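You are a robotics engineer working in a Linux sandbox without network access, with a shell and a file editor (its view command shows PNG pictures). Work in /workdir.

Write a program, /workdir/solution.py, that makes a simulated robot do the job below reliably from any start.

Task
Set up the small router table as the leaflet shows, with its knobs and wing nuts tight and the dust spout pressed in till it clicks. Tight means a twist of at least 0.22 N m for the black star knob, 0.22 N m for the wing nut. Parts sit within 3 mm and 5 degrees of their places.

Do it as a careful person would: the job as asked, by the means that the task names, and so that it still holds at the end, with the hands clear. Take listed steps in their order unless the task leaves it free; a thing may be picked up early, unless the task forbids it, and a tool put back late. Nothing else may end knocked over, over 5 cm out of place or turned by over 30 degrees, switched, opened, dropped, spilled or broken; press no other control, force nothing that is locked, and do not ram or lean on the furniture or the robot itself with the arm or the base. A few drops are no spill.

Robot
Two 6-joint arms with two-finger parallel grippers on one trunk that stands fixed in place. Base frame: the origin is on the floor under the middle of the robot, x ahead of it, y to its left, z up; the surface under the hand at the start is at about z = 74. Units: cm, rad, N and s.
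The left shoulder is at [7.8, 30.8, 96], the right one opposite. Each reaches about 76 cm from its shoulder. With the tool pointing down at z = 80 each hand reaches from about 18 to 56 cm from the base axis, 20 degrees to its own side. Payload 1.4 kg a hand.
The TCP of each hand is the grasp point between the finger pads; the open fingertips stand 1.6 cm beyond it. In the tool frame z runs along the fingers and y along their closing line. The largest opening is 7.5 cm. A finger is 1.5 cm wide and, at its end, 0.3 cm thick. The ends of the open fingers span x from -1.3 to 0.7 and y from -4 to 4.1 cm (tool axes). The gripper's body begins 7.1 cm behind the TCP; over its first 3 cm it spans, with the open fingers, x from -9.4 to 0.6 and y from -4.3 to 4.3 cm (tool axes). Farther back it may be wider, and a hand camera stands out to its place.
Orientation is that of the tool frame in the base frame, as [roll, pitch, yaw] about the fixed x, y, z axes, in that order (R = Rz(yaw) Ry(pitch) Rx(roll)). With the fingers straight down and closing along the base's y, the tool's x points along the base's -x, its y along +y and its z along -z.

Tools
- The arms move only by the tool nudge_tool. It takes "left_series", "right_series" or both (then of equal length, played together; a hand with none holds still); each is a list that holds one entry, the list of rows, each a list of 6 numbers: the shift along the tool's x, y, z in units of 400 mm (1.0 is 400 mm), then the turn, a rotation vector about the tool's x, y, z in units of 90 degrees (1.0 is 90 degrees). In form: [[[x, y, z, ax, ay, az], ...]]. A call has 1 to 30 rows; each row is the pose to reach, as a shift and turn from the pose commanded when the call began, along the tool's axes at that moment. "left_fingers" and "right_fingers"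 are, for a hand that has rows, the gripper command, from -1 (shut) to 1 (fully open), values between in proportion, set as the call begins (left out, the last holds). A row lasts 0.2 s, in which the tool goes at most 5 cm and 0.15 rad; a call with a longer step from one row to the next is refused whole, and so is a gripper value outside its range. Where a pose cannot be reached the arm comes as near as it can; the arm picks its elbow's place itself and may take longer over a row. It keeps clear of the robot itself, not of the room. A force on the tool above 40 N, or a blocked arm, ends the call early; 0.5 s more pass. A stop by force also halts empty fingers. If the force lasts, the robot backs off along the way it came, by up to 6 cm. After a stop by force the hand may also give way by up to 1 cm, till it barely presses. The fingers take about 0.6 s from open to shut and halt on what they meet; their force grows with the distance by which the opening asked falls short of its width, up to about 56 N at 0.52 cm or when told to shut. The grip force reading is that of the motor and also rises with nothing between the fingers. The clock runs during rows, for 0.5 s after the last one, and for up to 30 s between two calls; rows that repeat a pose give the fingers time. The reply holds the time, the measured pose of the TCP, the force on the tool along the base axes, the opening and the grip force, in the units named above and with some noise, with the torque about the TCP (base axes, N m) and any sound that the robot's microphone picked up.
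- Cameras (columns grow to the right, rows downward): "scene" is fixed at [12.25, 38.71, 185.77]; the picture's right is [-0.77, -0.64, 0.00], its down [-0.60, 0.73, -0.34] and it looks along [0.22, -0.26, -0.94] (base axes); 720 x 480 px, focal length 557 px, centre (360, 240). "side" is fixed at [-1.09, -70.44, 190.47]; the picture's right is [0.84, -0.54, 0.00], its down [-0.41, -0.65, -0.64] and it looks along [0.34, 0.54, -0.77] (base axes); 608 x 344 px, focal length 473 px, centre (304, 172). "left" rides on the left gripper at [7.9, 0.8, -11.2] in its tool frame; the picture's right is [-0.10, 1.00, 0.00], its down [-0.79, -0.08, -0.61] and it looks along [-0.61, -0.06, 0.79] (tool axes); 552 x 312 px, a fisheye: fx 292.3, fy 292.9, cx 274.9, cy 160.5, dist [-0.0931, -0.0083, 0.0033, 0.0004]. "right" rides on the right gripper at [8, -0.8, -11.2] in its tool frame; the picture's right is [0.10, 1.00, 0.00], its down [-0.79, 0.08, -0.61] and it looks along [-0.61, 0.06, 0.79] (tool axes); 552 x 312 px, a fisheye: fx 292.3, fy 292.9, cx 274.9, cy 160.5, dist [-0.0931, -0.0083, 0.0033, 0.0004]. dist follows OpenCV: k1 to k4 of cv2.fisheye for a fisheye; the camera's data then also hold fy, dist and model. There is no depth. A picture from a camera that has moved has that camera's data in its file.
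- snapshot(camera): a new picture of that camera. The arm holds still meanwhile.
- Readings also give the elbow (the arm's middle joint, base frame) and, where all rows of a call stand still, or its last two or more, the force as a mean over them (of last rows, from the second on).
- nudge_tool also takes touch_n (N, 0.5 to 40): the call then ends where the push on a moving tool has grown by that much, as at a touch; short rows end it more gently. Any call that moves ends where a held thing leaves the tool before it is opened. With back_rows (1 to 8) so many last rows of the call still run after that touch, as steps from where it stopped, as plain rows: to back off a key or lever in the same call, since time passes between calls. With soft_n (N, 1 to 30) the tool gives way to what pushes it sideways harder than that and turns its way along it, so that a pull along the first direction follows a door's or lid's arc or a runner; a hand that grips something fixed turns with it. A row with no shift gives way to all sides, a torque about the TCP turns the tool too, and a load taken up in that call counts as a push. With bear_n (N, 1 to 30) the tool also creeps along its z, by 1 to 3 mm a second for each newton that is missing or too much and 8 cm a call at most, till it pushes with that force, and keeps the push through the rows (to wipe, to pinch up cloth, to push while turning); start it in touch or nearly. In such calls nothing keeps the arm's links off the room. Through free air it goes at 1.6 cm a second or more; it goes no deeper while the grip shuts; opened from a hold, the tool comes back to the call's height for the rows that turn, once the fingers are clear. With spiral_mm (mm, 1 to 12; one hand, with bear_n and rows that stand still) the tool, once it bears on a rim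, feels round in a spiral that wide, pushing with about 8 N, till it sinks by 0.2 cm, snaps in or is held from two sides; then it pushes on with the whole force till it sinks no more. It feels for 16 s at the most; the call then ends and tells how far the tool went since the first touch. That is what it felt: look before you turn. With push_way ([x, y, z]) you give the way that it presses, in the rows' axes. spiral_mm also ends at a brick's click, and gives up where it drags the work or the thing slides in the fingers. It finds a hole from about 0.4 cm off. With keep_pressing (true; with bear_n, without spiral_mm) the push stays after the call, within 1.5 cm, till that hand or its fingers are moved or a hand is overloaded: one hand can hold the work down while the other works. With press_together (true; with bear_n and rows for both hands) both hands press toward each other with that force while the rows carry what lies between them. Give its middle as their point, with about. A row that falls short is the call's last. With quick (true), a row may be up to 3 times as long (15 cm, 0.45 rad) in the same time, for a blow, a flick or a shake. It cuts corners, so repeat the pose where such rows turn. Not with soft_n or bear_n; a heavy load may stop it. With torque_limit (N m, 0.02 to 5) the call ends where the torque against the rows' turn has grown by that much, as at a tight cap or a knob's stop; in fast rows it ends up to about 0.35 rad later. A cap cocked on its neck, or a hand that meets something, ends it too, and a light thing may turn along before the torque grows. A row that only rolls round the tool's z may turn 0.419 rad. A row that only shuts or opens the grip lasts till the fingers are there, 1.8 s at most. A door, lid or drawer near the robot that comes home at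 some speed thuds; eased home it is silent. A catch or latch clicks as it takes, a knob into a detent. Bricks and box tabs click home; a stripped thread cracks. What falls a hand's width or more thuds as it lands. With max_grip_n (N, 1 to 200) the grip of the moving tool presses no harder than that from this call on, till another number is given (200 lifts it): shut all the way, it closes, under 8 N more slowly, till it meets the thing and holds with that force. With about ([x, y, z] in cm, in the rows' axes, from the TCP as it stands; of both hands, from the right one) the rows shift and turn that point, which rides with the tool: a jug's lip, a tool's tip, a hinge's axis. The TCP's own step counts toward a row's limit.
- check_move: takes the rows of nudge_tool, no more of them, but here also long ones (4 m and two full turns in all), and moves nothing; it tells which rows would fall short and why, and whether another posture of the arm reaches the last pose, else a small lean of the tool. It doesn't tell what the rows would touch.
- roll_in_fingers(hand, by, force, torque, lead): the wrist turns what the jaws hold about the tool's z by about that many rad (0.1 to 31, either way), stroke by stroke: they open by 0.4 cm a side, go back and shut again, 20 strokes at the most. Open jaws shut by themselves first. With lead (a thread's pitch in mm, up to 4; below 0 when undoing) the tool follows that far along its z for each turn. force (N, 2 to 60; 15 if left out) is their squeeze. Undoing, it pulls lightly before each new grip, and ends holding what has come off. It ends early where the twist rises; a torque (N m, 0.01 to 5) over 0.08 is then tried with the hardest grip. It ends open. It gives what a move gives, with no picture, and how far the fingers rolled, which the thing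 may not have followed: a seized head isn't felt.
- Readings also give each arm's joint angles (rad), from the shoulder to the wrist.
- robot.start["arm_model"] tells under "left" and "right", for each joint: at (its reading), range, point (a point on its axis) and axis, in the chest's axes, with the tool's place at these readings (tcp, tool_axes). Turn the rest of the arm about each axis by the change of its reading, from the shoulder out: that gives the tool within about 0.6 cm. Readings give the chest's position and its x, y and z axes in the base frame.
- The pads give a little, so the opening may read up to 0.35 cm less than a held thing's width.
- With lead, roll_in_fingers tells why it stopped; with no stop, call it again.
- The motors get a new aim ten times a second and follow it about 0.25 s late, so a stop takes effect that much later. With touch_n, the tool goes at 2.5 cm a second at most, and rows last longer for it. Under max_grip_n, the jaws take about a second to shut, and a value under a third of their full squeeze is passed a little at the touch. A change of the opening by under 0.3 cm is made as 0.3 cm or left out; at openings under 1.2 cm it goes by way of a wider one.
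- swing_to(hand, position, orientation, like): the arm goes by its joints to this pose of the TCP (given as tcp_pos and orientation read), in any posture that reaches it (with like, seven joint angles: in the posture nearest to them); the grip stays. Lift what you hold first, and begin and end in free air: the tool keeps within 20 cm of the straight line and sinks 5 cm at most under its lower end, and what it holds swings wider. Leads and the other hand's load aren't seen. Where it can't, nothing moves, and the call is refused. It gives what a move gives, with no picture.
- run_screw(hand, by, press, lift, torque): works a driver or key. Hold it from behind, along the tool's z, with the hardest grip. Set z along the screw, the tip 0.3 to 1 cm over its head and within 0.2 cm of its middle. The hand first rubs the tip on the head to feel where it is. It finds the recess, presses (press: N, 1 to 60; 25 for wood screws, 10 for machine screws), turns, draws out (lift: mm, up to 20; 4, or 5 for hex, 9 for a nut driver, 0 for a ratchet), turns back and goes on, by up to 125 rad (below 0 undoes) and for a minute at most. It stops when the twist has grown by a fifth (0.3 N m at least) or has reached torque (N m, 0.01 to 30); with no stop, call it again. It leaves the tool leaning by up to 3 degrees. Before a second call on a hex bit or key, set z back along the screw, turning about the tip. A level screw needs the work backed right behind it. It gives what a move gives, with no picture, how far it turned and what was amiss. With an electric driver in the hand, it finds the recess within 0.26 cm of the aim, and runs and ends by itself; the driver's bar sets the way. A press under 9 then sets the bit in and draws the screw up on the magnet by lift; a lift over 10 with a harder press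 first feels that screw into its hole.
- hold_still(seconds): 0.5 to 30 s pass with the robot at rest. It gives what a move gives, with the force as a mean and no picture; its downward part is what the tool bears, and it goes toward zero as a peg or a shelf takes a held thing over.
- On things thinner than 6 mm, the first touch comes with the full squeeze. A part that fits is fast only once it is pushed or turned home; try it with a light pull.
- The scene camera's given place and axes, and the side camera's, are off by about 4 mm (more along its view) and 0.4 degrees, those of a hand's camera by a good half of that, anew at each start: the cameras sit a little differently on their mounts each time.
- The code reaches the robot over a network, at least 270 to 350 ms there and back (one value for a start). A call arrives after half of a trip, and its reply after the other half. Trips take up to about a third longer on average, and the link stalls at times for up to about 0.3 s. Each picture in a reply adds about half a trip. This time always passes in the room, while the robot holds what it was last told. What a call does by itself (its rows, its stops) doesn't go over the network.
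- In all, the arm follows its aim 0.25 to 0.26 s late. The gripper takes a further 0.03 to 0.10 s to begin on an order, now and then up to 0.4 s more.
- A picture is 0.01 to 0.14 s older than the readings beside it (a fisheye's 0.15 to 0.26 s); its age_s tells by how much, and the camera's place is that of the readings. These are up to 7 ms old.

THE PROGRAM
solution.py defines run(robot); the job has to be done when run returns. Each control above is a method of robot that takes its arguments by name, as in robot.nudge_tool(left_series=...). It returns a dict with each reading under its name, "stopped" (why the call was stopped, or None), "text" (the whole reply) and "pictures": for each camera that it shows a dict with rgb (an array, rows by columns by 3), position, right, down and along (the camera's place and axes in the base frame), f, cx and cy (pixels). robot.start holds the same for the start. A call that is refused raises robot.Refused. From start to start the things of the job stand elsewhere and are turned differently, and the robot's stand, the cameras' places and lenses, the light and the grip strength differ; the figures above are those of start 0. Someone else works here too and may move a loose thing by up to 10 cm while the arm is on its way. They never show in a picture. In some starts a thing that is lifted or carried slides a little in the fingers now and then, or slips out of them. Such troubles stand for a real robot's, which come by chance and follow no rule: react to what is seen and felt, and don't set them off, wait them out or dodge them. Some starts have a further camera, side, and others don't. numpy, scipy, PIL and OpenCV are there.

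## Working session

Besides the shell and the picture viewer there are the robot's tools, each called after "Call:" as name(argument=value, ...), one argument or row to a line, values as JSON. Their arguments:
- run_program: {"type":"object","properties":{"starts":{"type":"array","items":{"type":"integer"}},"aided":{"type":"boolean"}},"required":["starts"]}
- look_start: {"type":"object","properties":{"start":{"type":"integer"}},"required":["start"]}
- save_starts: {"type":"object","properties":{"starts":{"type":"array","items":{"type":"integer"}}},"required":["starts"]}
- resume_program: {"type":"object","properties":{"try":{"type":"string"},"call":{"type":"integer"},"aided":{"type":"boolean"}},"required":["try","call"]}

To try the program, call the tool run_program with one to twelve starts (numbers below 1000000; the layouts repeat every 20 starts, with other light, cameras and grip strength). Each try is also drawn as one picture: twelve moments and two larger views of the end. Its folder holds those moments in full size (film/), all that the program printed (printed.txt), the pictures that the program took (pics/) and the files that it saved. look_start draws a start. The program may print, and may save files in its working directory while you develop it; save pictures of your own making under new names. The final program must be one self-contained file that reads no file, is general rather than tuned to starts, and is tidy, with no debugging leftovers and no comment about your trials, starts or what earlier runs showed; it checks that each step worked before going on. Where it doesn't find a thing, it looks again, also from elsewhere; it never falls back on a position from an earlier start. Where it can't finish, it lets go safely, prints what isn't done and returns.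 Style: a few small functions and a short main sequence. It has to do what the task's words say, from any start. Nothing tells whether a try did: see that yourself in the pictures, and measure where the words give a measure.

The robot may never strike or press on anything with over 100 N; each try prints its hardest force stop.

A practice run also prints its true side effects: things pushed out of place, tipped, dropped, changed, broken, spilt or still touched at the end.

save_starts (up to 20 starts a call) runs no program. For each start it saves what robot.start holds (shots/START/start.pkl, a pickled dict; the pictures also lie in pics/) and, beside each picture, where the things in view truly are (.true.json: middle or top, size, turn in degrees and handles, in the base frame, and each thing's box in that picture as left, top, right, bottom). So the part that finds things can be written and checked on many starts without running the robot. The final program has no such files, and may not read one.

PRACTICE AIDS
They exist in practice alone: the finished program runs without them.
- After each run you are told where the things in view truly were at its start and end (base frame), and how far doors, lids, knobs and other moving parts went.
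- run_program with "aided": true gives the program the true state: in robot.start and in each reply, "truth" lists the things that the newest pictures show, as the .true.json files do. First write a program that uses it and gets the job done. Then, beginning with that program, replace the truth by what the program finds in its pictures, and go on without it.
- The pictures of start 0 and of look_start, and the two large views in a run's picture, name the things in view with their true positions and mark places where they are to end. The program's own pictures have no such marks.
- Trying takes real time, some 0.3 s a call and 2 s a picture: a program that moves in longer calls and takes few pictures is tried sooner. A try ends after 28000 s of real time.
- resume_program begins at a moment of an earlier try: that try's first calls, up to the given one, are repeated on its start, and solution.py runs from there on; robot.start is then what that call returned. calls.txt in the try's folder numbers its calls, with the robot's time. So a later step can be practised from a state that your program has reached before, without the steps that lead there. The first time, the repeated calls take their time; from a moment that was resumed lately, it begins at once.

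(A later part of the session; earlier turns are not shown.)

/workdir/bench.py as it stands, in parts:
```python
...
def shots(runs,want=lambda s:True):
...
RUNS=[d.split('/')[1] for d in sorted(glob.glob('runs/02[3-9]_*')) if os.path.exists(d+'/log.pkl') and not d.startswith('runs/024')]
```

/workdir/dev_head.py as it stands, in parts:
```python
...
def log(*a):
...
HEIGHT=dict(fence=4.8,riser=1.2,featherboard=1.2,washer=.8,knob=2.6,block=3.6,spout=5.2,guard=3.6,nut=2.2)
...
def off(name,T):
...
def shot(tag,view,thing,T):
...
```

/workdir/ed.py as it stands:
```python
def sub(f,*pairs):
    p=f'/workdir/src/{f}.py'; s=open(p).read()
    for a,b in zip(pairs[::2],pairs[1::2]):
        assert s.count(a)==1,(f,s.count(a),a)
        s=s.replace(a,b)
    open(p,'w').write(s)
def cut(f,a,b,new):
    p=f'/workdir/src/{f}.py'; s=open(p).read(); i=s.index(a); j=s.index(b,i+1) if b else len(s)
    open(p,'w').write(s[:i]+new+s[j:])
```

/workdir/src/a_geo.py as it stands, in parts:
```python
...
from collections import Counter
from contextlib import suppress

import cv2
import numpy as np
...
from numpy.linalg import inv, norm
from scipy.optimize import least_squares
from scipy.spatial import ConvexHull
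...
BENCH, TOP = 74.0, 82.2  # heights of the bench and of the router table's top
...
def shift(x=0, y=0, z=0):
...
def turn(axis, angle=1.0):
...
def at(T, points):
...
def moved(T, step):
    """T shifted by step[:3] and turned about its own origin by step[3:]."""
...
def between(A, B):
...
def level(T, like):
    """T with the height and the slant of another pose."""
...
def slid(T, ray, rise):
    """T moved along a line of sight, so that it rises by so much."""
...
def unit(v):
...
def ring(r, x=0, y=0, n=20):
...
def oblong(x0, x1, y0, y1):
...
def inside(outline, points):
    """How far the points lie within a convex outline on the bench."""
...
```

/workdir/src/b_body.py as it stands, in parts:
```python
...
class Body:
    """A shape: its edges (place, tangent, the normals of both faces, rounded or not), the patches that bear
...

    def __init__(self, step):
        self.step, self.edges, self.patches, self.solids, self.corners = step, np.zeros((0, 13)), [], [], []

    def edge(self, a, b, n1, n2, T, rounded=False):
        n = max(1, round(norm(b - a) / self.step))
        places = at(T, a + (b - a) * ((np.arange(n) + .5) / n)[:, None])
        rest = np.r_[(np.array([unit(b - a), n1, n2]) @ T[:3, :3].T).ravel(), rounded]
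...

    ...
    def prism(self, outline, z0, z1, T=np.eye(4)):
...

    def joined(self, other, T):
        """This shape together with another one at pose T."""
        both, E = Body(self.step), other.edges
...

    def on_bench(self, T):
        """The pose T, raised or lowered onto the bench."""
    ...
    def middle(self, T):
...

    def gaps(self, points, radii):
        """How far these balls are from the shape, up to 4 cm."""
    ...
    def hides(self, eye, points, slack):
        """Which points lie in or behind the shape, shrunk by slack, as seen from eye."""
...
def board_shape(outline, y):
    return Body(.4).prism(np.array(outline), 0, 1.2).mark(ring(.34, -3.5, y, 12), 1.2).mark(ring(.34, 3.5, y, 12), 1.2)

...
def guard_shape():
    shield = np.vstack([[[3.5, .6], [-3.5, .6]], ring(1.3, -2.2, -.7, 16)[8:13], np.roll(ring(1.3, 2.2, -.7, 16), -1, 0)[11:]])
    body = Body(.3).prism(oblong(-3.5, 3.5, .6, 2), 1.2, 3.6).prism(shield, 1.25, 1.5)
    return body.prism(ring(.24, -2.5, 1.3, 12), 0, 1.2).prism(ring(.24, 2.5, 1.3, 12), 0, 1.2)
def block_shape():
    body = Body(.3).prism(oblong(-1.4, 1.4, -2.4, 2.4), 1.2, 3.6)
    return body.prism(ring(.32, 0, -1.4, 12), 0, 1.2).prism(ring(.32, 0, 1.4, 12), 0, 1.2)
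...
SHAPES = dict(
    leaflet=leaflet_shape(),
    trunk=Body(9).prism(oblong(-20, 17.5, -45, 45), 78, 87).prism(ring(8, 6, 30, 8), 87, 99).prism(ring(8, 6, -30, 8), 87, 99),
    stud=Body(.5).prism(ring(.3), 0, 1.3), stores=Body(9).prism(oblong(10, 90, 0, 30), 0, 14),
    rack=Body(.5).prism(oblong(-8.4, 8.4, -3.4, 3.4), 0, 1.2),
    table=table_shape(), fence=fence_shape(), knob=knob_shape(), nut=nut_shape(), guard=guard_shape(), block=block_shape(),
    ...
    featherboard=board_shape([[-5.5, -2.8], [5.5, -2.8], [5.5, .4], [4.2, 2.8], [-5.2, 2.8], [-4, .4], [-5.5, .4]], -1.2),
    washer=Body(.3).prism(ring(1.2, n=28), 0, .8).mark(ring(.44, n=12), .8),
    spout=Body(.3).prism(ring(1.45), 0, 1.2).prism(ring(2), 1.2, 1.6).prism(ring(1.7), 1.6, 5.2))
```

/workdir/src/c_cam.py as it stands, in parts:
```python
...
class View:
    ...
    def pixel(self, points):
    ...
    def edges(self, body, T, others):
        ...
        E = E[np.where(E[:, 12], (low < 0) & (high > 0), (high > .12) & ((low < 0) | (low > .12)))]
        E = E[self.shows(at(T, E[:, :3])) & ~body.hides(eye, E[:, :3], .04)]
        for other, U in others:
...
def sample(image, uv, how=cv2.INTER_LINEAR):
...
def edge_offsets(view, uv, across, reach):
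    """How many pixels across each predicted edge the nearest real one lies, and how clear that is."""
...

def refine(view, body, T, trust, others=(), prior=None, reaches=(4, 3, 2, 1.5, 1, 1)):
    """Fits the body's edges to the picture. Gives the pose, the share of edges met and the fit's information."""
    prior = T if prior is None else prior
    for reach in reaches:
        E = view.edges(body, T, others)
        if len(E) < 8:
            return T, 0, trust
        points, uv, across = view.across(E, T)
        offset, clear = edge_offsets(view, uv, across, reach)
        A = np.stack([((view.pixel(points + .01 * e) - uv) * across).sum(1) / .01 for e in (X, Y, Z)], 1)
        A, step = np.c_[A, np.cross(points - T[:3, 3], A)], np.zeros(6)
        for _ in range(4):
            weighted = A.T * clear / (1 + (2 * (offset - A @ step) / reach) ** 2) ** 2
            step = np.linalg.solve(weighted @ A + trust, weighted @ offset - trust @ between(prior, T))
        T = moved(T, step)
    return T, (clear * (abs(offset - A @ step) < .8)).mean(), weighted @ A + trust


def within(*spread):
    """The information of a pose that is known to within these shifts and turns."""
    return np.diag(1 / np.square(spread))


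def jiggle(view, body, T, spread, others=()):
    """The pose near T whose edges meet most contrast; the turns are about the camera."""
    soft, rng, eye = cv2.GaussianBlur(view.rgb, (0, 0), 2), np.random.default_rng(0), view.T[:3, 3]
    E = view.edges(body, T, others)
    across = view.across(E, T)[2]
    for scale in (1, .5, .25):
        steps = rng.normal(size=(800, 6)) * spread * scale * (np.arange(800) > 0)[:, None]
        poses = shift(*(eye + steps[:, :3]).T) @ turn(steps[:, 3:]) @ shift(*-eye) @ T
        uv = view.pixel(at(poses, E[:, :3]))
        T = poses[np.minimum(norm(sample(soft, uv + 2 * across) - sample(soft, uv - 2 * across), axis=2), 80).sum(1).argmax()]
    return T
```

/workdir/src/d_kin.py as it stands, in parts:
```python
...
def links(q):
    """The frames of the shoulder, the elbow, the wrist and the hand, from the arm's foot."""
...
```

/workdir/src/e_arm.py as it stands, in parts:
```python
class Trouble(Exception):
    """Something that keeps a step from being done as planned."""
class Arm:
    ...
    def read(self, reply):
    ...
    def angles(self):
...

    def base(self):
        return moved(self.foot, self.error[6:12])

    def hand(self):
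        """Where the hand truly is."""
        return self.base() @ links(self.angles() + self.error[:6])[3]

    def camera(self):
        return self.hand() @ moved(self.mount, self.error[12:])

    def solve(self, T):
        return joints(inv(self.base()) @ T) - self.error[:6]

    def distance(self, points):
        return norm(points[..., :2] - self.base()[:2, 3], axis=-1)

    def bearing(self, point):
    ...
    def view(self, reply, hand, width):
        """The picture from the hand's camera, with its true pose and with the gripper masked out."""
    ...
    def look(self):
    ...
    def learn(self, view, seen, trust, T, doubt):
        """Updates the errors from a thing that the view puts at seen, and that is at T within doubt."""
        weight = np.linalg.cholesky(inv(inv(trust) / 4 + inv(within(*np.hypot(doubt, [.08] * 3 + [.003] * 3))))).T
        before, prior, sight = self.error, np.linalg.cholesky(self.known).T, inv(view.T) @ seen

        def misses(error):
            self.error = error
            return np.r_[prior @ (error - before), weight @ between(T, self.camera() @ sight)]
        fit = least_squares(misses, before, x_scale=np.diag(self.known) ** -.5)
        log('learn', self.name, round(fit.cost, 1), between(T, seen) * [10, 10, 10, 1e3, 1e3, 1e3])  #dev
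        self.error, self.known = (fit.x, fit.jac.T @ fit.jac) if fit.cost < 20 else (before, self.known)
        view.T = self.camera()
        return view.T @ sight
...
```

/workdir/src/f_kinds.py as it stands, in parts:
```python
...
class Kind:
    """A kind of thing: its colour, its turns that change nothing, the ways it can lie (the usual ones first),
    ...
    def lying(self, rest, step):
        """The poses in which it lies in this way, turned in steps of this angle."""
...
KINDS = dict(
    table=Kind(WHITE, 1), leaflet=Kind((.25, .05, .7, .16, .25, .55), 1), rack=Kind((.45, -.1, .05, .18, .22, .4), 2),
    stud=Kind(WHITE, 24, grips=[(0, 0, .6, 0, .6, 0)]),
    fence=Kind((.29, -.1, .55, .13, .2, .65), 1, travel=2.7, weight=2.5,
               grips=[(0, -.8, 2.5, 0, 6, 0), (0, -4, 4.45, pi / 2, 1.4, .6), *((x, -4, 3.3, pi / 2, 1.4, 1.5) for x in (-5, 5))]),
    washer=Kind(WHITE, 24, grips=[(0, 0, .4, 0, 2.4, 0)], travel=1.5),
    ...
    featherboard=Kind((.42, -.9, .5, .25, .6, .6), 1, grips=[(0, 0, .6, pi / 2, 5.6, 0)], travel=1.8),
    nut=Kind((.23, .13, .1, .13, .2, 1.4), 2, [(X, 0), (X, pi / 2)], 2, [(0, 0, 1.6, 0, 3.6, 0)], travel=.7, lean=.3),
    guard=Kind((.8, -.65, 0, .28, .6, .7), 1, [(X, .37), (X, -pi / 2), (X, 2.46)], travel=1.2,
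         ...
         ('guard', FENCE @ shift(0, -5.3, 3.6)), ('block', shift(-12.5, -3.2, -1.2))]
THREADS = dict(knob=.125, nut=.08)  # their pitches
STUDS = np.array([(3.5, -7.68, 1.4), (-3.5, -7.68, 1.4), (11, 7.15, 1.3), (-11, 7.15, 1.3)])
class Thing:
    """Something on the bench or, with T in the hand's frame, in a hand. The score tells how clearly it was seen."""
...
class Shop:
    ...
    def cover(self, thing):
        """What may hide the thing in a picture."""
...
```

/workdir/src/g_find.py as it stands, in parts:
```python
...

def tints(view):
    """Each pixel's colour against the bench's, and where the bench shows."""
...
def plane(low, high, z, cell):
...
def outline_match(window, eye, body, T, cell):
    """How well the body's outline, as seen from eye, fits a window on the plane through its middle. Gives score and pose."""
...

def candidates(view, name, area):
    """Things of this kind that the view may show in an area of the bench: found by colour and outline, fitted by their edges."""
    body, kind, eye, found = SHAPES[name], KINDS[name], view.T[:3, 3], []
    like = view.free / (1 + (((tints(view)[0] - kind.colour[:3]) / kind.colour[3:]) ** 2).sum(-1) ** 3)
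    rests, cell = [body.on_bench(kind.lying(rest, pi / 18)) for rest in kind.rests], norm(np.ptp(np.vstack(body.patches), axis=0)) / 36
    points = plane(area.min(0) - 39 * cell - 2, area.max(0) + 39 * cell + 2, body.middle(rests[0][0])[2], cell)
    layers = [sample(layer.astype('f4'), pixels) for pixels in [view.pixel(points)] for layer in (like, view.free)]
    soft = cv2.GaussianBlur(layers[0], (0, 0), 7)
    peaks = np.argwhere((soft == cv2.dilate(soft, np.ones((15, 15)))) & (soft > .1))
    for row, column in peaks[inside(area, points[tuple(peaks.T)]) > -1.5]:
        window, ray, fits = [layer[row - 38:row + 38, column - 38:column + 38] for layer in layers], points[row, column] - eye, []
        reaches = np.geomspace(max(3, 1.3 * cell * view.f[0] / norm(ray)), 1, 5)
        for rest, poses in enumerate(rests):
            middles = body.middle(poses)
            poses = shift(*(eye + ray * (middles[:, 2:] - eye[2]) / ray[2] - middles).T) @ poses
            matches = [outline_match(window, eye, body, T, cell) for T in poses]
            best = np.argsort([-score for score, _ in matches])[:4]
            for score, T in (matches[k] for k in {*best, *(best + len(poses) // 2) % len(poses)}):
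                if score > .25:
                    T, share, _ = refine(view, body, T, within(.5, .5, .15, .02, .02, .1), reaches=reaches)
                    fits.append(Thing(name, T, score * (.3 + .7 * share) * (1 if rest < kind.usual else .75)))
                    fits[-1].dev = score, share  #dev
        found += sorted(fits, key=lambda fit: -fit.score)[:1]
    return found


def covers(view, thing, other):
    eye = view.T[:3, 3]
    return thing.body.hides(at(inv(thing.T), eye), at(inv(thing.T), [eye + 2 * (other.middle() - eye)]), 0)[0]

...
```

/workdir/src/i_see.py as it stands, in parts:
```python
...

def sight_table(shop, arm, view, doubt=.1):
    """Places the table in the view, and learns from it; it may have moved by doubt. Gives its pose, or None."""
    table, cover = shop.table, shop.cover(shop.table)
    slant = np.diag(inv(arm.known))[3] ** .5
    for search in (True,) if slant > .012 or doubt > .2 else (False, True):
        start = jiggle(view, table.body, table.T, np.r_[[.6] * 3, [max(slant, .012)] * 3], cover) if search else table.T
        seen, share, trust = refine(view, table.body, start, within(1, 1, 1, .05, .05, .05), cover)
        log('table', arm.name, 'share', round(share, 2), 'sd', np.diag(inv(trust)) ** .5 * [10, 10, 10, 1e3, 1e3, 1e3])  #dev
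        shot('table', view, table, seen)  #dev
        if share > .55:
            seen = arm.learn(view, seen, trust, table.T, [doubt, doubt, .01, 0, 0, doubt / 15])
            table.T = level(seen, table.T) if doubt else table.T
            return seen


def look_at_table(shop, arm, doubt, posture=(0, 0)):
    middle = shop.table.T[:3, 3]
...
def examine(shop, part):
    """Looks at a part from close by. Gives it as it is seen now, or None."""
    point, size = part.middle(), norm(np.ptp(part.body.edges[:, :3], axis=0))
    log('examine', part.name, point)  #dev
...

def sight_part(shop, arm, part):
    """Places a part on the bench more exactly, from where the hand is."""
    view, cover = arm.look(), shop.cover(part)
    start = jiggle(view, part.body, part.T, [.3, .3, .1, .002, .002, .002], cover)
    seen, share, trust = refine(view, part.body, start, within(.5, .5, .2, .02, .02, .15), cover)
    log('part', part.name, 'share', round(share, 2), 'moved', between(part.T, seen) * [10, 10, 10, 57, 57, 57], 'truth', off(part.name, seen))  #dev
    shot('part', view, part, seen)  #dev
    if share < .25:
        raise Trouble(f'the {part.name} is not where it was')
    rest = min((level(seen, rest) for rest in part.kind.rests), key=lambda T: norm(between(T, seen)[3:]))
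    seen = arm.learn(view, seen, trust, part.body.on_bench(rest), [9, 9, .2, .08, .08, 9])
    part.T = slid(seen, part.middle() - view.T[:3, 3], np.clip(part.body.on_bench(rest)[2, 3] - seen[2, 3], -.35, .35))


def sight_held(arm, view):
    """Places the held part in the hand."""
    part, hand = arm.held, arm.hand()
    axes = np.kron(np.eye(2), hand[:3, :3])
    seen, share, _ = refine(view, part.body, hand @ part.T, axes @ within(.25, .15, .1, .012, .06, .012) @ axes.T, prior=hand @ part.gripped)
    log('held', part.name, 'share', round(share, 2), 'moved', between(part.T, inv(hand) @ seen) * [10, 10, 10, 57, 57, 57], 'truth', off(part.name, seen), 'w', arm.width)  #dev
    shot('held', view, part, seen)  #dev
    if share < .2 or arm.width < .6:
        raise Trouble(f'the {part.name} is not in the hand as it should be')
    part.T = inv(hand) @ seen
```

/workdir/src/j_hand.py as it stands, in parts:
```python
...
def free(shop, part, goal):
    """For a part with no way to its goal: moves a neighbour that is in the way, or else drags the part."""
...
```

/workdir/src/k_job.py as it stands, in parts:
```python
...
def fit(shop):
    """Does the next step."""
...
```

```bash
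cd /workdir && cp -r src src_025 && python3 - <<'E'
from ed import *
cut('c_cam','def refine(view', None, '''def refine(view, body, T, trust, others=(), prior=None, reaches=(4, 3, 2, 1.5, 1, 1)):
    """Fits the body's edges to the picture; they may seem swollen by a blur. Gives the pose, the share of edges met
    and the fit's information."""
    prior, known = T if prior is None else prior, block_diag(trust, SWELL ** -2)
    for reach in reaches:
        E = view.edges(body, T, others)
        if len(E) < 8:
            return T, 0, trust
        points, uv, across = view.across(E, T)
        offset, clear = edge_offsets(view, uv, across, reach)
        A = np.stack([((view.pixel(points + .01 * e) - uv) * across).sum(1) / .01 for e in (X, Y, Z)], 1)
        outward = (points - body.middle(T)) / body.size() * 2
        A, step = np.c_[A, np.cross(points - T[:3, 3], A), (A * outward).sum(1)], np.zeros(7)
        for _ in range(4):
            weighted = A.T * clear / (1 + (2 * (offset - A @ step) / reach) ** 2) ** 2 * min(1, CAP / len(E))
            step = np.linalg.solve(weighted @ A + known, weighted @ offset - known @ np.r_[between(prior, T), 0])
        T = moved(T, step[:6])
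    return T, (clear * (abs(offset - A @ step) < .8)).mean(), inv(inv(weighted @ A + known)[:6, :6])


SWELL, CAP = .03, 60


def within(*spread):
    """The information of a pose that is known to within these shifts and turns."""
    return np.diag(1 / np.square(spread))


def edge_distances(view):
    """For each of eight directions, how far each pixel is from an edge across that direction."""
    roots = cv2.GaussianBlur(np.sqrt(view.rgb + 8), (0, 0), .7) * 100
    right, down = (cv2.Sobel(roots, -1, *way).astype('i2') for way in ((1, 0), (0, 1)))
    edges, strongest = cv2.Canny(right, down, 50, 90, L2gradient=True) > 0, np.hypot(right, down).argmax(2)[..., None]
    angle = np.arctan2(*(np.take_along_axis(slope, strongest, 2)[..., 0] for slope in (down, right)))
    return np.array([cv2.distanceTransform(1 - (edges & view.free & (abs(np.sin(angle - k * pi / 8)) < .35)).astype('u1'), cv2.DIST_L2, 3)
                     for k in range(8)])


def guesses(view, body, T, trust, others):
    """Poses near T at which the body's edges lie close to edges in the picture, each the best of a random search."""
    distances, rng, E = edge_distances(view), np.random.default_rng(0), view.edges(body, T, others)
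    E, spread = E[::len(E) // 150 + 1], np.linalg.cholesky(inv(trust))
    points, uv, across = view.across(E, T)
    ways = np.round(np.arctan2(*across.T[::-1]) * 8 / pi).astype(int) % 8
    while True:
        best = np.zeros((1, 6))
        for scale, kept in zip((1, .5, .3, .18, .1, .06), (30, 20, 10, 5, 3, 1)):
            draws = np.vstack([best, rng.choice(best, 600) + scale * rng.normal(size=(600, 6))])
            steps = draws @ spread.T
            pixels = view.pixel(at(shift(*(T[:3, 3] + steps[:, :3]).T) @ turn(steps[:, 3:]), points - T[:3, 3]))
            reach = 1 + .4 * scale * np.median(norm(pixels - uv, axis=2)) / norm(draws, axis=1).mean() * 2.4
            u, v = np.moveaxis(pixels.round().clip(0, np.array(view.free.shape[::-1]) - 1).astype(int), 2, 0)
            scores = (1 / (1 + (distances[ways, v, u] / reach) ** 2)).mean(1) - .003 * (draws ** 2).sum(1)
            best = draws[scores.argsort()[-kept:]]
        yield moved(T, spread @ best[0])


def locate(view, body, T, trust, loosely, others=(), prior=None):
    """Fits the body's edges from T on; where few are met, it is sought farther off, with looser trust."""
    fits = [refine(view, body, T, trust, others, prior)]
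    for guess in islice(guesses(view, body, T, loosely, others), 4):
        if max(share for _, share, _ in fits) > .8 or not fits[0][1]:
            break
        fits.append(refine(view, body, guess, loosely, others, T, (3, 2, 1.5, 1, 1)))
    return max(fits, key=lambda fit: fit[1] + .1 * (fit is fits[0]))
''')
sub('a_geo','from contextlib import suppress\n','from contextlib import suppress\nfrom itertools import islice\n','from scipy.optimize','from scipy.linalg import block_diag\nfrom scipy.optimize')
sub('b_body',"    def gaps(self, points, radii):","    def size(self):\n        return norm(np.ptp(np.vstack(self.patches), axis=0))\n\n    def gaps(self, points, radii):")
E
cat > t25.py <<'E'
exec(open('bench.py').read())
O={}
for f in sorted(glob.glob('src_025/[abc]*.py')): exec(open(f).read(),O)
rng=np.random.default_rng(1); res=[]
def about(p,T):
    M=np.eye(6); M[:3,3:]=np.cross(np.eye(3),T[:3,3]-p).T; return M
k=0
for s,v,b in shots(RUNS,lambda s:s['tag']=='table'):
    k+=1
    if k%5: continue
    held=[(SHAPES[x['name']],v.T@inv(x['cam'])@x['T']) for x in s['D']['shots'] if x['call']==s['call'] and x['tag']=='held']
    if held: continue
    ref,sh,_=refine(v,b,s['T'],within(1,1,1,.05,.05,.05))
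    if sh<.65: continue
    M=about(v.T[:3,3],ref); C=M@np.diag(np.square([1.2,.8,.6,.04,.04,.04]))@M.T
    for n in range(3):
        T=moved(ref,1.3*np.linalg.cholesky(C)@rng.normal(size=6)); t0=time.time()
        A=locate(v,b,T,inv(C),inv(C*2.25)); t1=time.time()
        B=refine(v,b,O['jiggle'](v,b,T,np.r_[[.6]*3,[.05]*3]),within(1,1,1,.05,.05,.05)); t2=time.time()
        res.append((norm(between(ref,A[0])*[1,1,1,10,10,10])<.25,norm(between(ref,B[0])*[1,1,1,10,10,10])<.25,t1-t0,t2-t1))
        if not res[-1][0]: print(s['run'],s['call'],round(sh,2),round(A[1],2),between(ref,A[0]))
print(len(res),np.mean(res,0))
E
OMP_NUM_THREADS=1 python3 t25.py
```

```text
87 [1.   0.87 0.15 0.09]
```

```bash
cd /workdir && cat > t26.py <<'E'
exec(open('bench.py').read())
# vision-only bias of each kind, table-relative
out={}
for s,v,b in shots(RUNS,lambda s:s['tag'] in('held','check')):
    tb=[x for x in s['D']['shots'] if x['call']==s['call'] and x['tag']=='table']
    if not tb or 'table' not in s['truth'] or s['name'] not in s['truth']: continue
    tb=tb[0]; TT=v.T@inv(tb['cam'])@tb['T']; B=Body(1); B.__dict__.update(tb['body'])
    TT,tsh,_=refine(v,B,TT,within(1,1,1,.05,.05,.05),[(b,s['T'])])
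    T,sh,info=locate(v,b,s['T'],within(1,1,1,.02,.02,.1),within(1,1,1,.03,.03,.1),[(B,TT)])
    U=level(TT,shift(z=TOP))@inv(TT)  # level the world by the table
    c=at(U@T,[0,0,HEIGHT[s['name']]/2]); tc=s['truth']['table'][0]['centre']; o=np.r_[(U@TT)[:2,3]-tc[:2],0]
    t=min(s['truth'][s['name']],key=lambda t:norm(c-t['centre']))
    e=(c-o-t['centre'])*10; ray=unit(c-(U@v.T)[:3,3]); cam=(U@v.T)[:3,:3]
    side=unit(np.cross(ray,Z)); out.setdefault((s['name'],s['tag']),[]).append([e@ray,e@side,e@np.cross(side,ray),sh,tsh,norm(c-(U@v.T)[:3,3]),np.sqrt(ray@inv(info)[:3,:3]@ray)*10])
for k,a in sorted(out.items()):
    a=np.array(a); print(k,len(a),'mean',np.median(a,0),'sd',a.std(0)[:4])
E
OMP_NUM_THREADS=1 python3 t26.py
```

```text
('block', 'check') 3 mean [ 2.75 -0.15 -0.17  0.97  0.8  18.96  2.1 ] sd [0.54 0.52 0.12 0.01]
('block', 'held') 8 mean [ 3.94 -0.21  0.3   0.88  0.8  15.44  1.69] sd [1.22 0.79 0.23 0.07]
('featherboard', 'check') 3 mean [ 1.61  0.03 -0.18  0.87  0.88 18.52  1.13] sd [0.49 0.13 0.44 0.04]
('featherboard', 'held') 8 mean [ 1.37  0.07 -0.22  0.79  0.85 15.02  0.91] sd [0.63 0.34 0.24 0.03]
('fence', 'check') 5 mean [-0.53  0.    0.3   0.91  0.91 18.88  0.73] sd [0.6  0.34 0.34 0.03]
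('fence', 'held') 13 mean [ 0.61 -0.11 -0.13  0.82  0.89 15.48  0.54] sd [0.5  0.63 1.66 0.05]
('guard', 'check') 1 mean [ 2.27  0.15 -0.33  0.83  0.76 19.11  1.88] sd [0. 0. 0. 0.]
('guard', 'held') 2 mean [ 0.21 -0.27 -0.44  0.63  0.75 15.4   1.55] sd [1.1  0.14 0.51 0.02]
('knob', 'check') 2 mean [ 1.71  0.63  0.86  0.6   0.85 18.99  2.3 ] sd [0.06 0.21 0.23 0.06]
('knob', 'held') 4 mean [-0.6   0.57  0.78  0.57  0.87 15.38  2.23] sd [0.81 0.39 0.33 0.03]
('nut', 'check') 2 mean [-1.03 -0.3  -0.85  0.56  0.7  18.53  3.54] sd [0.3  0.27 0.37 0.04]
('nut', 'held') 4 mean [ 1.    0.08 -1.21  0.45  0.68 15.13  3.63] sd [1.52 0.42 0.2  0.02]
('riser', 'check') 3 mean [ 1.86  0.16 -0.04  0.86  0.89 18.52  1.33] sd [0.19 0.52 0.05 0.04]
('riser', 'held') 16 mean [ 1.83  0.11 -0.02  0.81  0.9  14.87  1.03] sd [0.41 0.18 0.39 0.06]
('spout', 'held') 6 mean [ 0.34 -0.07 -0.04  0.6   0.76 15.33  1.36] sd [0.75 1.19 0.28 0.08]
('washer', 'check') 2 mean [ 1.98  0.59 -0.39  0.93  0.89 19.06  4.14] sd [0.34 0.86 0.47 0.  ]
('washer', 'held') 12 mean [ 4.29 -0.09  0.49  0.71  0.81 15.58  3.54] sd [0.62 0.65 0.37 0.06]
```

```bash
cd /workdir && python3 - <<'E'
from ed import *
sub('b_body','''    def __init__(self, step):
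        self.step, self.edges, self.patches, self.solids, self.corners = step, np.zeros((0, 13)), [], [], []
''','''    def __init__(self, step, bevel=0):
        self.step, self.bevel, self.edges, self.patches, self.solids, self.corners = step, bevel, np.zeros((0, 13)), [], [], []
''',
"places = at(T, a + (b - a) * ((np.arange(n) + .5) / n)[:, None])","places = at(T, a + (b - a) * ((np.arange(n) + .5) / n)[:, None] - self.bevel * (n1 + n2) * (n1 @ n2 < .5))",
"return Body(.4).prism(np.array(outline)","return Body(.4, .03).prism(np.array(outline)",
"body = Body(.3).prism(oblong(-1.4, 1.4","body = Body(.3, .03).prism(oblong(-1.4, 1.4",
"body = Body(.3).prism(oblong(-3.5, 3.5","body = Body(.3, .015).prism(oblong(-3.5, 3.5",
"washer=Body(.3)","washer=Body(.3, .015)")
sub('c_cam',"~body.hides(eye, E[:, :3], .04)","~body.hides(eye, E[:, :3], .04 + body.bevel)")
E
OMP_NUM_THREADS=1 python3 t26.py
```

```text
('block', 'check') 3 mean [-0.03 -0.16 -0.23  0.94  0.8  18.6   2.08] sd [0.46 0.52 0.18 0.01]
('block', 'held') 8 mean [ 1.24 -0.27  0.24  0.91  0.8  15.15  1.62] sd [1.09 0.62 0.25 0.09]
('featherboard', 'check') 3 mean [-0.34  0.03  0.04  0.87  0.88 18.33  1.12] sd [0.57 0.15 0.46 0.03]
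('featherboard', 'held') 8 mean [ 0.26  0.1  -0.1   0.8   0.85 14.88  0.89] sd [0.55 0.34 0.22 0.04]
('fence', 'check') 5 mean [-0.53  0.    0.3   0.91  0.91 18.88  0.73] sd [0.6  0.34 0.34 0.03]
('fence', 'held') 13 mean [ 0.61 -0.11 -0.13  0.82  0.89 15.48  0.54] sd [0.5  0.63 1.66 0.05]
('guard', 'check') 1 mean [ 1.33  0.22 -0.26  0.77  0.76 19.01  1.97] sd [0. 0. 0. 0.]
('guard', 'held') 2 mean [-0.52 -0.15 -0.42  0.64  0.75 15.32  1.51] sd [1.09 0.14 0.52 0.03]
('knob', 'check') 2 mean [ 1.71  0.63  0.86  0.6   0.85 18.99  2.3 ] sd [0.06 0.21 0.23 0.06]
('knob', 'held') 4 mean [-0.6   0.57  0.78  0.57  0.87 15.38  2.23] sd [0.81 0.39 0.33 0.03]
('nut', 'check') 2 mean [-1.03 -0.3  -0.85  0.56  0.7  18.53  3.54] sd [0.3  0.27 0.37 0.04]
('nut', 'held') 4 mean [ 1.    0.08 -1.21  0.45  0.68 15.13  3.63] sd [1.52 0.42 0.2  0.02]
('riser', 'check') 3 mean [-0.48  0.04  0.14  0.84  0.89 18.27  1.32] sd [0.35 0.51 0.02 0.05]
('riser', 'held') 16 mean [ 0.22  0.19  0.16  0.81  0.9  14.73  1.03] sd [0.42 0.18 0.38 0.08]
('spout', 'held') 6 mean [ 0.34 -0.07 -0.04  0.6   0.76 15.33  1.36] sd [0.75 1.19 0.28 0.08]
('washer', 'check') 2 mean [ 0.13  0.49 -0.36  0.87  0.89 18.88  4.1 ] sd [0.99 0.89 0.48 0.04]
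('washer', 'held') 12 mean [ 2.1  -0.11  0.49  0.69  0.81 15.33  3.47] sd [0.57 0.68 0.41 0.05]
```

```bash
cd /workdir && grep "^\[2\(3[6-9]\|4[0-9]\|5[0-9]\|6[0-9]\|7[0-9]\|8[0-3]\) " runs/025_start7/log.txt | grep -v "noted [^f]\|learn\|EXTRA" | cut -c1-190 | head -40; grep "^\[3[0-3][0-9] " runs/025_start7/log.txt | grep -v "noted [^n]\|learn\|EXTRA\|route\|follow" | cut -c1-190; python3 svc.py 025_start7 310 312 316 319 328 330 2>&1 | tail -1
```

```text
[237 472]    follow left 35 miss [ 1.55  0.73  1.15  2.88 -7.17  4.43]
[238 472]    noted featherboard [52.62 63.   74.66] 0.67 [0.82 0.74] [1.17 3.03 0.6 ] tilt 0.3/0 yaw -110.1/-110.0
[238 472] plan featherboard [52.62 63.  ] 87 cost 2.2 left first 0.0 to goal 0.7 lean 21.0 21.0
[238 472] route left [51.59 61.78 80.25] len 43.0 gap [4.   2.68] 3.1
[239 478]    follow left 16 miss [ 1.15  2.65  0.38  5.59 -9.68 -4.13]
[240 478] part featherboard share 0.78 moved [ 1.34 -2.02  0.06 -0.14 -0.16 -0.23] truth [2.49 1.03 0.66] tilt 0.1/0 yaw -110.3/-110.0
[241 480]    follow left 2 miss [-1.21  0.28 -2.34 -0.71  0.25  3.13]
[242 480] part featherboard share 0.77 moved [-1.43  1.45  0.71  0.2   0.    0.29] truth [1.31 3.01 0.71] tilt 0.3/0 yaw -110.0/-110.0
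[243 483]    follow left 5 miss [ 0.62 -0.58 -0.07  1.16 -3.2  -3.75]
[244 484] grip featherboard 5.52 F [-5.2, -4.2, 1.0] M [-0.07, 0.08, 0.04] w 5.52 lag [  7.  36. -32. -11.  -1.  11.]
[245 487] STOP {'stopped': 'stopped in row 5 (left hand): the held thing left the tool; the commanded pose is now the measured one', 'stopped in row 5 (left hand)': 'the held thing left the 
[246 488] TROUBLE the left arm was stopped
[249 493]    follow left 6 miss [-2.24  0.16  0.84 -4.66  0.05  3.02]
[252 496] route left [ 10.63  56.95 101.99] len 65.0 gap [4. 4.] 4.0
[253 502]    follow left 23 miss [  0.46  -1.85   1.33  -0.5    3.41 -12.63]
[254 502] table seen scene 0.69885373 [ 0.02 -0.15  0.    0.    0.    0.  ]
[254 502]    noted fence [49.06 47.17 76.37] 0.81 [0.85 0.93] [-0.37 -0.3  -0.31] tilt 0.4/0 yaw -0.9/-1.0
[254 502]    noted featherboard [52.62 62.54 74.6 ] 0.66 [0.84 0.7 ] [-0.82 -0.61  0.02] tilt 0.2/0 yaw -110.5/-110.0
[255 502] table seen side 0.6205293 [ 0.01  0.   -0.    0.    0.    0.  ]
[255 502] examine featherboard [52.62 62.54 74.6 ]
[255 502] route left [50.32 63.71 82.97] len 74.0 gap [4. 4.] 4.0
[257 521]    follow left 26 miss [-0.38  1.74 -0.45  3.76 -4.81  1.28]
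[258 521]    noted featherboard [52.86 62.7  74.62] 0.69 [0.82 0.76] [1.6  0.99 0.18] tilt 0.2/0 yaw -110.7/-110.0
[258 521] plan featherboard [52.86 62.7 ] 87 cost 4.0 left first 0.4 to [40.5 61. ] 0.2 lean 36.0 36.0
[258 521] route left [51.43 60.32 79.94] len 51.0 gap [4.  2.2] 3.0
[259 529]    follow left 19 miss [-1.54  0.46 -0.25 -1.36  3.28  1.16]
[260 529] part featherboard share 0.82 moved [-0.15 -0.11  0.29  0.22 -0.27  0.04] truth [1.42 0.86 0.48] tilt 0.4/0 yaw -110.6/-110.0
[261 531]    follow left 2 miss [-0.34 -0.91 -0.49  0.42  0.52 -6.55]
[262 531] part featherboard share 0.8 moved [-2.12  1.4   0.26  0.07 -0.07  0.32] truth [-0.37  2.99  0.26] tilt 0.5/0 yaw -110.3/-110.0
[263 533]    follow left 5 miss [ 3.54  0.68  1.84 10.11 -8.14 -8.29]
[264 535] grip featherboard 5.5 F [-2.2, -3.6, 1.8] M [0.06, 0.02, 0.0] w 5.5 lag [  8.  28. -17. -11.  17.  10.]
[265 537]    follow left 4 miss [ -2.61  -1.45  -2.71 -11.2    8.11   2.07]
[266 537] held featherboard share 0.76 moved [-0.42 -0.07 -0.14 -0.03 -0.07 -0.  ] truth [2.99 1.32 1.56] tilt 0.2/1 yaw -110.6/-110.0 w 5.5
[266 537] route left [39.05 62.79 79.  ] len 73.0 gap [2.43 2.7 ] 3.0
[268 546]    follow left 26 miss [-3.42 -4.43 -2.55 -8.21 14.51 -5.49]
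[269 546] held featherboard share 0.65 moved [ 0.09 -0.1   0.2   0.07 -0.03  0.07] truth [-0.91  1.58  0.23] tilt 1.0/0 yaw 134.6/135.0 w 5.5
[270 548]    follow left 4 miss [-3.17 -0.88 -3.6  -6.14 13.8   5.85]
[271 550]    follow left 3 miss [-0.44  1.32  1.03  3.18 -3.08  0.13]
[273 553]    follow left 6 miss [ 0.02 -1.94  1.19 -1.55 -1.96 -1.13]
[273 553] examine featherboard [40.46 61.14 74.6 ]
[303 623]    noted nut [35.79 -3.65 74.65] 0.7 [0.83 0.78] [-2.93  0.51 -0.54] tilt 90.0/90 yaw 92.0/97.0
[303 623] plan nut [35.79 -3.65] 317 cost 5.8 left first 0.0 to [38.42 -0.5 ] 0.0 lean 8.0 8.0
[308 646] part nut share 0.61 moved [ 3.33 -0.88 -0.91  0.03 -0.02  0.44] truth [ 0.39 -0.29 -1.44] tilt 90.0/90 yaw 92.5/97.0
[310 648] part nut share 0.58 moved [ 2.22  1.96 -1.91  0.08 -0.18 -0.28] truth [ 2.26  1.61 -2.68] tilt 89.8/90 yaw 92.2/97.0
[312 652] grip nut 3.5 F [-2.0, 2.0, 4.7] M [0.01, 0.03, 0.06] w 3.5 lag [  7.  28.  15. -22. -18.  13.]
[314 654] held nut share 0.38 moved [-0.38  0.06 -0.03  0.02 -0.74 -0.04] truth [1.66 0.77 0.24] tilt 89.1/90 yaw 92.2/97.0 w 3.5
[316 662] held nut share 0.47 moved [-0.47 -0.08  0.08  0.    2.3  -0.06] truth [-2.97 -3.27 -1.01] tilt 92.8/92 yaw -22.6/-18.0 w 3.5
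[320 670] examine nut [37.99 -1.56 74.62]
[325 693]    noted nut [37.94 -1.22 74.63] 0.74 [0.86 0.8 ] [-2.64  1.67 -0.67] tilt 89.9/90 yaw -15.7/-18.0
[325 693] plan nut [37.94 -1.22] 322 cost 4.3 right first 0.6 to [38.  -1.5] 0.7 lean 54.0 36.0
[328 704] part nut share 0.65 moved [ 3.97  7.14  0.29 -0.4   0.05 -0.52] truth [ 1.24  8.85 -0.31] tilt 89.5/90 yaw -16.2/-18.0
[330 706] part nut share 0.36 moved [-1.28  8.29 -1.91  0.33  0.24 -0.79] truth [ 0.2  18.36 -2.66] tilt 89.7/90 yaw -17.0/-18.0
[332 710] grip nut 1.36 F [-0.9, -2.1, 1.1] M [-0.02, 0.0, 0.06] w 1.36 lag [  6.  25. -16.  -9.  20.  13.]
[334 714] TROUBLE the fingers missed the nut
[334 714] HALT troubles
[334 714] END real 869 cpu 56
```

```bash
cd /workdir && python3 - <<'E'
from ed import *
sub('b_body',"washer=Body(.3, .015)","washer=Body(.3, .025)","Body(.3, .015).prism(oblong(-3.5","Body(.3, .02).prism(oblong(-3.5",
"spout=Body(.3).prism(ring(1.45), 0, 1.2).prism(ring(2), 1.2, 1.6).prism(ring(1.7), 1.6, 5.2))","spout=Body(.3).prism(ring(1.45), 0, 1.2).prism(ring(2), 1.2, 1.6).prism(ring(1.7), 1.6, 5.2))")
cut('b_body','    def joined(self','    def on_bench','''    def joined(self, other, T, edges):
        """This shape together with another one at pose T, with or without its edges."""
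        both, E = Body(self.step), other.edges[:None if edges else 0]
        turned = (E[:, 3:12].reshape(-1, 3) @ T[:3, :3].T).reshape(-1, 9)
        both.edges = np.vstack([self.edges, np.c_[at(T, E[:, :3]), turned, E[:, 12]]])
        both.patches, both.solids = self.patches, self.solids + [planes @ inv(T) for planes in other.solids]
        both.corners = self.corners + [at(T, corners) for corners in other.corners]
        return both

''')
sub('c_cam','''SWELL, CAP = .03, 60


''','',"SWELL ** -2","1 / .03 ** 2","min(1, CAP / len(E))","min(1, 60 / len(E))",
"reach = 1 + .4 * scale * np.median(norm(pixels - uv, axis=2)) / norm(draws, axis=1).mean() * 2.4","reach = 1 + scale * np.median(norm(pixels - uv, axis=2)) / norm(draws, axis=1).mean()")
sub('e_arm','''    def base(self):
        return moved(self.foot, self.error[6:12])

    def hand(self):
        """Where the hand truly is."""
        return self.base() @ links(self.angles() + self.error[:6])[3]

    def camera(self):
        return self.hand() @ moved(self.mount, self.error[12:])
''','''    def base(self):
        return moved(self.foot, self.error[6:12])

    def hand(self):
        """Where the hand truly is."""
        return self.base() @ links(self.angles() + self.error[:6])[3]

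    def camera(self, error=None):
        error = self.error if error is None else error
        return moved(self.foot, error[6:12]) @ links(self.angles() + error[:6])[3] @ moved(self.mount, error[12:])

    def doubt(self, T):
        """How far off, as a covariance, the camera may see a thing at T."""
        steps = [between(T, self.camera() @ inv(self.camera(self.error + change)) @ T) for change in np.linalg.cholesky(inv(self.known)).T]
        return np.transpose(steps) @ steps
''','''        before, prior, sight = self.error, np.linalg.cholesky(self.known).T, inv(view.T) @ seen

        def misses(error):
            self.error = error
            return np.r_[prior @ (error - before), weight @ between(T, self.camera() @ sight)]
        fit = least_squares(misses, before, x_scale=np.diag(self.known) ** -.5)
''','''        prior, sight = np.linalg.cholesky(self.known).T, inv(view.T) @ seen
        fit = least_squares(lambda error: np.r_[prior @ (error - self.error), weight @ between(T, self.camera(error) @ sight)],
                            self.error, x_scale=np.diag(self.known) ** -.5)
''','''        self.error, self.known = (fit.x, fit.jac.T @ fit.jac) if fit.cost < 20 else (before, self.known)
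''','''        if fit.cost < 12:
            self.error, self.known = fit.x, fit.jac.T @ fit.jac
''','inv(inv(trust) / 4 + inv(within','inv(inv(trust) + inv(within')
cut('i_see','def sight_table','def look_at_table','''def sight_table(shop, arm, view, doubt=.1):
    """Places the table in the view, and learns from it; it may have moved by doubt. Gives its pose, or None."""
    table, spread = shop.table, np.array([doubt, doubt, .01, 0, 0, doubt / 12])
    loosely = inv(2 * arm.doubt(table.T) + inv(within(*np.hypot(1.5 * spread, [.3] * 3 + [.01] * 3))))
    seen, share, trust = locate(view, table.body, table.T, loosely, loosely, shop.cover(table))
    log('table', arm.name, 'share', round(share, 2), 'sd', np.diag(inv(trust)) ** .5 * [10, 10, 10, 1e3, 1e3, 1e3])  #dev
    shot('table', view, table, seen)  #dev
    if share > .6:
        seen = arm.learn(view, seen, trust, table.T, spread)
        table.T = level(seen, table.T) if doubt else table.T
        return seen


''')
cut('i_see','def sight_part',None,'''def sight_part(shop, arm, part):
    """Places a lying part more exactly, from where the hand is."""
    view = arm.look()
    seen, share, trust = locate(view, part.body, part.T, within(.35, .35, .15, .015, .015, .06), ASTRAY, shop.cover(part))
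    log('part', part.name, 'share', round(share, 2), 'moved', between(part.T, seen) * [10, 10, 10, 57, 57, 57], 'truth', off(part.name, seen))  #dev
    shot('part', view, part, seen)  #dev
    if share < .3:
        raise Trouble(f'the {part.name} is not where it was')
    rest = min((level(seen, rest) for rest in part.kind.rests), key=lambda T: norm(between(T, seen)[3:]))
    part.T = arm.learn(view, seen, trust, part.body.on_bench(rest), [9, 9, .15, .05, .05, 9])


def sight_held(arm, view):
    """Places the held part in the hand, where it may have slid."""
    part, hand = arm.held, arm.hand()
    axes = np.kron(np.eye(2), hand[:3, :3])
    firm, loose = (axes @ within(*spread) @ axes.T for spread in ((.15, .1, .12, .012, .03, .012), (.5, .1, .4, .015, .15, .015)))
    seen, share, _, slipped = *locate(view, part.body, hand @ part.T, firm, loose, prior=hand @ part.gripped), False
    log('held', part.name, 'share', round(share, 2), 'moved', between(part.T, inv(hand) @ seen) * [10, 10, 10, 57, 57, 57], 'truth', off(part.name, seen), 'w', arm.width)  #dev
    shot('held', view, part, seen)  #dev
    if share < .25 or arm.width < .6:
        raise Trouble(f'the {part.name} is not in the hand as it should be')
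    part.T = inv(hand) @ seen
    if norm(between(part.T, part.gripped) * [1, 1, 1, 3, 3, 3]) > .35:
        part.gripped = part.T
''')
sub('i_see',"seen, share, _, slipped = *locate(view, part.body, hand @ part.T, firm, loose, prior=hand @ part.gripped), False","seen, share, _ = locate(view, part.body, hand @ part.T, firm, loose, prior=hand @ part.gripped)")
cut('g_find','def candidates','def covers','''def candidates(view, name, area):
    """Things of this kind that the view may show in an area of the bench: found by colour and outline, fitted by their edges."""
    body, kind, eye, found = SHAPES[name], KINDS[name], view.T[:3, 3], []
    like = view.free / (1 + (((tints(view)[0] - kind.colour[:3]) / kind.colour[3:]) ** 2).sum(-1) ** 3)
    rests, cell = [body.on_bench(kind.lying(rest, pi / 18)) for rest in kind.rests], body.size() / 36
    points = plane(area.min(0) - 39 * cell - 2, area.max(0) + 39 * cell + 2, body.middle(rests[0][0])[2], cell)
    layers = [sample(layer.astype('f4'), pixels) for pixels in [view.pixel(points)] for layer in (like, view.free)]
    soft = cv2.GaussianBlur(layers[0], (0, 0), 7)
    peaks = np.argwhere((soft == cv2.dilate(soft, np.ones((15, 15)))) & (soft > .1))
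    for row, column in peaks[inside(area, points[tuple(peaks.T)]) > -1.5]:
        window, ray, fits = [layer[row - 38:row + 38, column - 38:column + 38] for layer in layers], points[row, column] - eye, []
        reaches = np.geomspace(max(3, 1.3 * cell * view.f[0] / norm(ray)), 1, 5)
        for rest, poses in enumerate(rests):
            middles = body.middle(poses)
            poses = shift(*(eye + ray * (middles[:, 2:] - eye[2]) / ray[2] - middles).T) @ poses
            matches = [outline_match(window, eye, body, T, cell) for T in poses]
            best = np.argsort([-score for score, _ in matches])[:4]
            for score, T in (matches[k] for k in {*best, *(best + len(poses) // 2) % len(poses)}):
                if score > .25:
                    T, share, _ = refine(view, body, T, LYING, reaches=reaches)
                    fits.append((score * (1 if rest < kind.usual else .75), share, T))
        for score, _, T in sorted(fits, key=lambda fit: -fit[0] * (.3 + .7 * fit[1]))[:1]:
            T, share, _ = locate(view, body, T, LYING, ASTRAY if view.k else LYING)
            found.append(Thing(name, T, score * (.3 + .7 * share)))
            found[-1].dev = score, share  #dev
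    return found


''')
sub('g_find','''def tints(view):''','''LYING, ASTRAY = within(.5, .5, .15, .02, .02, .07), within(.6, .6, .4, .1, .1, .12)  # how well a part's pose is known


def tints(view):''')
sub('f_kinds',"nut=Kind((.23, .13, .1, .13, .2, 1.4), 2, [(X, 0), (X, pi / 2)], 2, [(0, 0, 1.6, 0, 3.6, 0)], travel=.7, lean=.3)","nut=Kind((.23, .13, .1, .13, .2, 1.4), 2, [(X, 0), (X, pi / 2), (X, 1.99)], 3, [(0, 0, 1.6, 0, 3.6, 0)], travel=.5, lean=.3)",
"nut=.08)","nut=.09)")
sub('i_see',"point, size = part.middle(), norm(np.ptp(part.body.edges[:, :3], axis=0))","point, size = part.middle(), part.body.size()")
E
cat t20.py; cat t18.py
```

```text
exec(open('lib.py').read())
import time
D,files=load_run('022_start1'); tr=all_truth(1); S=pickle.loads(D['states'][33]); bench=S['rest']['bench']
big=[Thing(t['name'],t['T']) for t in S['things'] if t['name'] in('table','leaflet')]
ims=[]
for call in [c for c in files if 33<c and 'scene' not in files[c] and 'side' not in files[c]][:int(sys.argv[1])]:
    v=hand_view(D,files,call); t0=time.time()
    for t in big: v.blank(t.body,t.T)
    c=v.T[:3,3]+v.T[:3,2]*(BENCH-v.T[2,3])/v.T[2,2]
    area=cv2.intersectConvexConvex(bench,ring(22,*c[:2]).astype('f4'))[1]
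    if area is None: continue
    F=find(v,['rack']+[n for n,_ in STEPS],area[:,0]); s=f'{call}: '
    for f in F:
        if f.name=='rack': s+=f'rack {f.score:.2f} '; continue
        c=at(f.T,[0,0,HEIGHT[f.name]/2]); t=min(tr[f.name],key=lambda t:norm(c-t['centre'])); e=norm(c-t['centre'])
        ang=min(norm(between(true_pose(f.name,t)@sp,f.T)[3:]) for sp in f.kind.spins)
        s+=f"{f.name[:4]} {f.dev[0]:.2f}/{f.dev[1]:.2f}"+(f' FALSE' if e>3.5 else f' ang{np.degrees(ang):.0f}' if ang>.05 and f.name not in('washer','spout') else '')+' '
    for n,ts in tr.items():
        for t in ts:
            if n in HEIGHT and v.shows(np.array(t['centre'])) and inside(area[:,0],np.array(t['centre']))>2 and not any(f.name==n and norm(at(f.T,[0,0,HEIGHT[n]/2])-t['centre'])<3.5 for f in F): s+=f" MISS {n}"
    print(s,f'{time.time()-t0:.0f}s')
    ims.append(overlay(v,[(f.body,f.T) for f in F],1)); cv2.putText(ims[-1],str(call),(5,20),0,.7,(0,255,255),2)
grid(ims,4,f'view/h.png')
exec(open('lib.py').read())
import types,time
def armmask(v,arm):
    sh,el,wr,hand=(arm.foot@T for T in links(arm.q))
    cube=np.array([(x,y,z) for x in (-1,1) for y in (-1,1) for z in (-1,1)],float)
    for T,lo,hi in ((sh,(-4,-5,-9),(4,5,30)),(el,(-8,-4,-3),(4,4,28)),(hand,(-10,-5,-26),(2,5,2)),(hand,(0,-2.5,-16),(10,2.5,-9))):
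        blank(v,at(T,np.where(cube>0,hi,lo)))
ims=[]
for st in map(int,sys.argv[2:]):
    S=pickle.load(open(f'shots/{st}/start.pkl','rb')); tr=all_truth(st); t0=time.time()
    v=View(S['pictures'][sys.argv[1]])
    for h in ('left','right'): armmask(v,Arm(types.SimpleNamespace(start=S),h))
    bench=bench_outline(v); big=find(v,['table','leaflet'],bench); s=f'{st}: '
    for t in big:
        s+=f"{t.name} {t.T[:2,3]} {np.degrees(np.arctan2(t.T[1,0],t.T[0,0])):.0f} {np.array(t.dev)} "
        blank(v,at(t.T,t.body.corners[0]),0)
    print(s,'true',tr['table'][0]['centre'][:2],tr['table'][0]['yaw'])
    F=find(v,['rack']+[n for n,k in KINDS.items() if k.grips for _ in range(k.count)],bench); s='    '
    for f in F:
        if f.name=='rack': s+=f'rack {f.score:.2f} '; continue
        c=at(f.T,[0,0,HEIGHT[f.name]/2]); t=min(tr[f.name],key=lambda t:norm(c-t['centre'])); e=norm(c-t['centre'])
        ang=min(norm(between(true_pose(f.name,t)@sp,f.T)[3:]) for sp in f.kind.spins)
        s+=f"{f.name[:4]} {f.score:.2f}"+(f' FALSE{c[:2].round()}' if e>2.5 else f' ang{np.degrees(ang):.0f}' if ang>.3 else '')+' '
    for n,ts in tr.items():
        for t in ts:
            if n in HEIGHT and not any(f.name==n and norm(at(f.T,[0,0,HEIGHT[n]/2])-t['centre'])<2.5 for f in F): s+=f" MISS {n}{'' if v.shows(np.array(t['centre'])) else '(hid)'}"
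    print(s,f'{time.time()-t0:.0f}s')
    im=overlay(v,[(f.body,f.T) for f in F+big],1); cv2.polylines(im,[v.pixel(np.c_[bench,np.full(len(bench),BENCH)]).astype('i4')],True,(255,255,255)); cv2.imwrite(f'view/f{st}.png',im)
```

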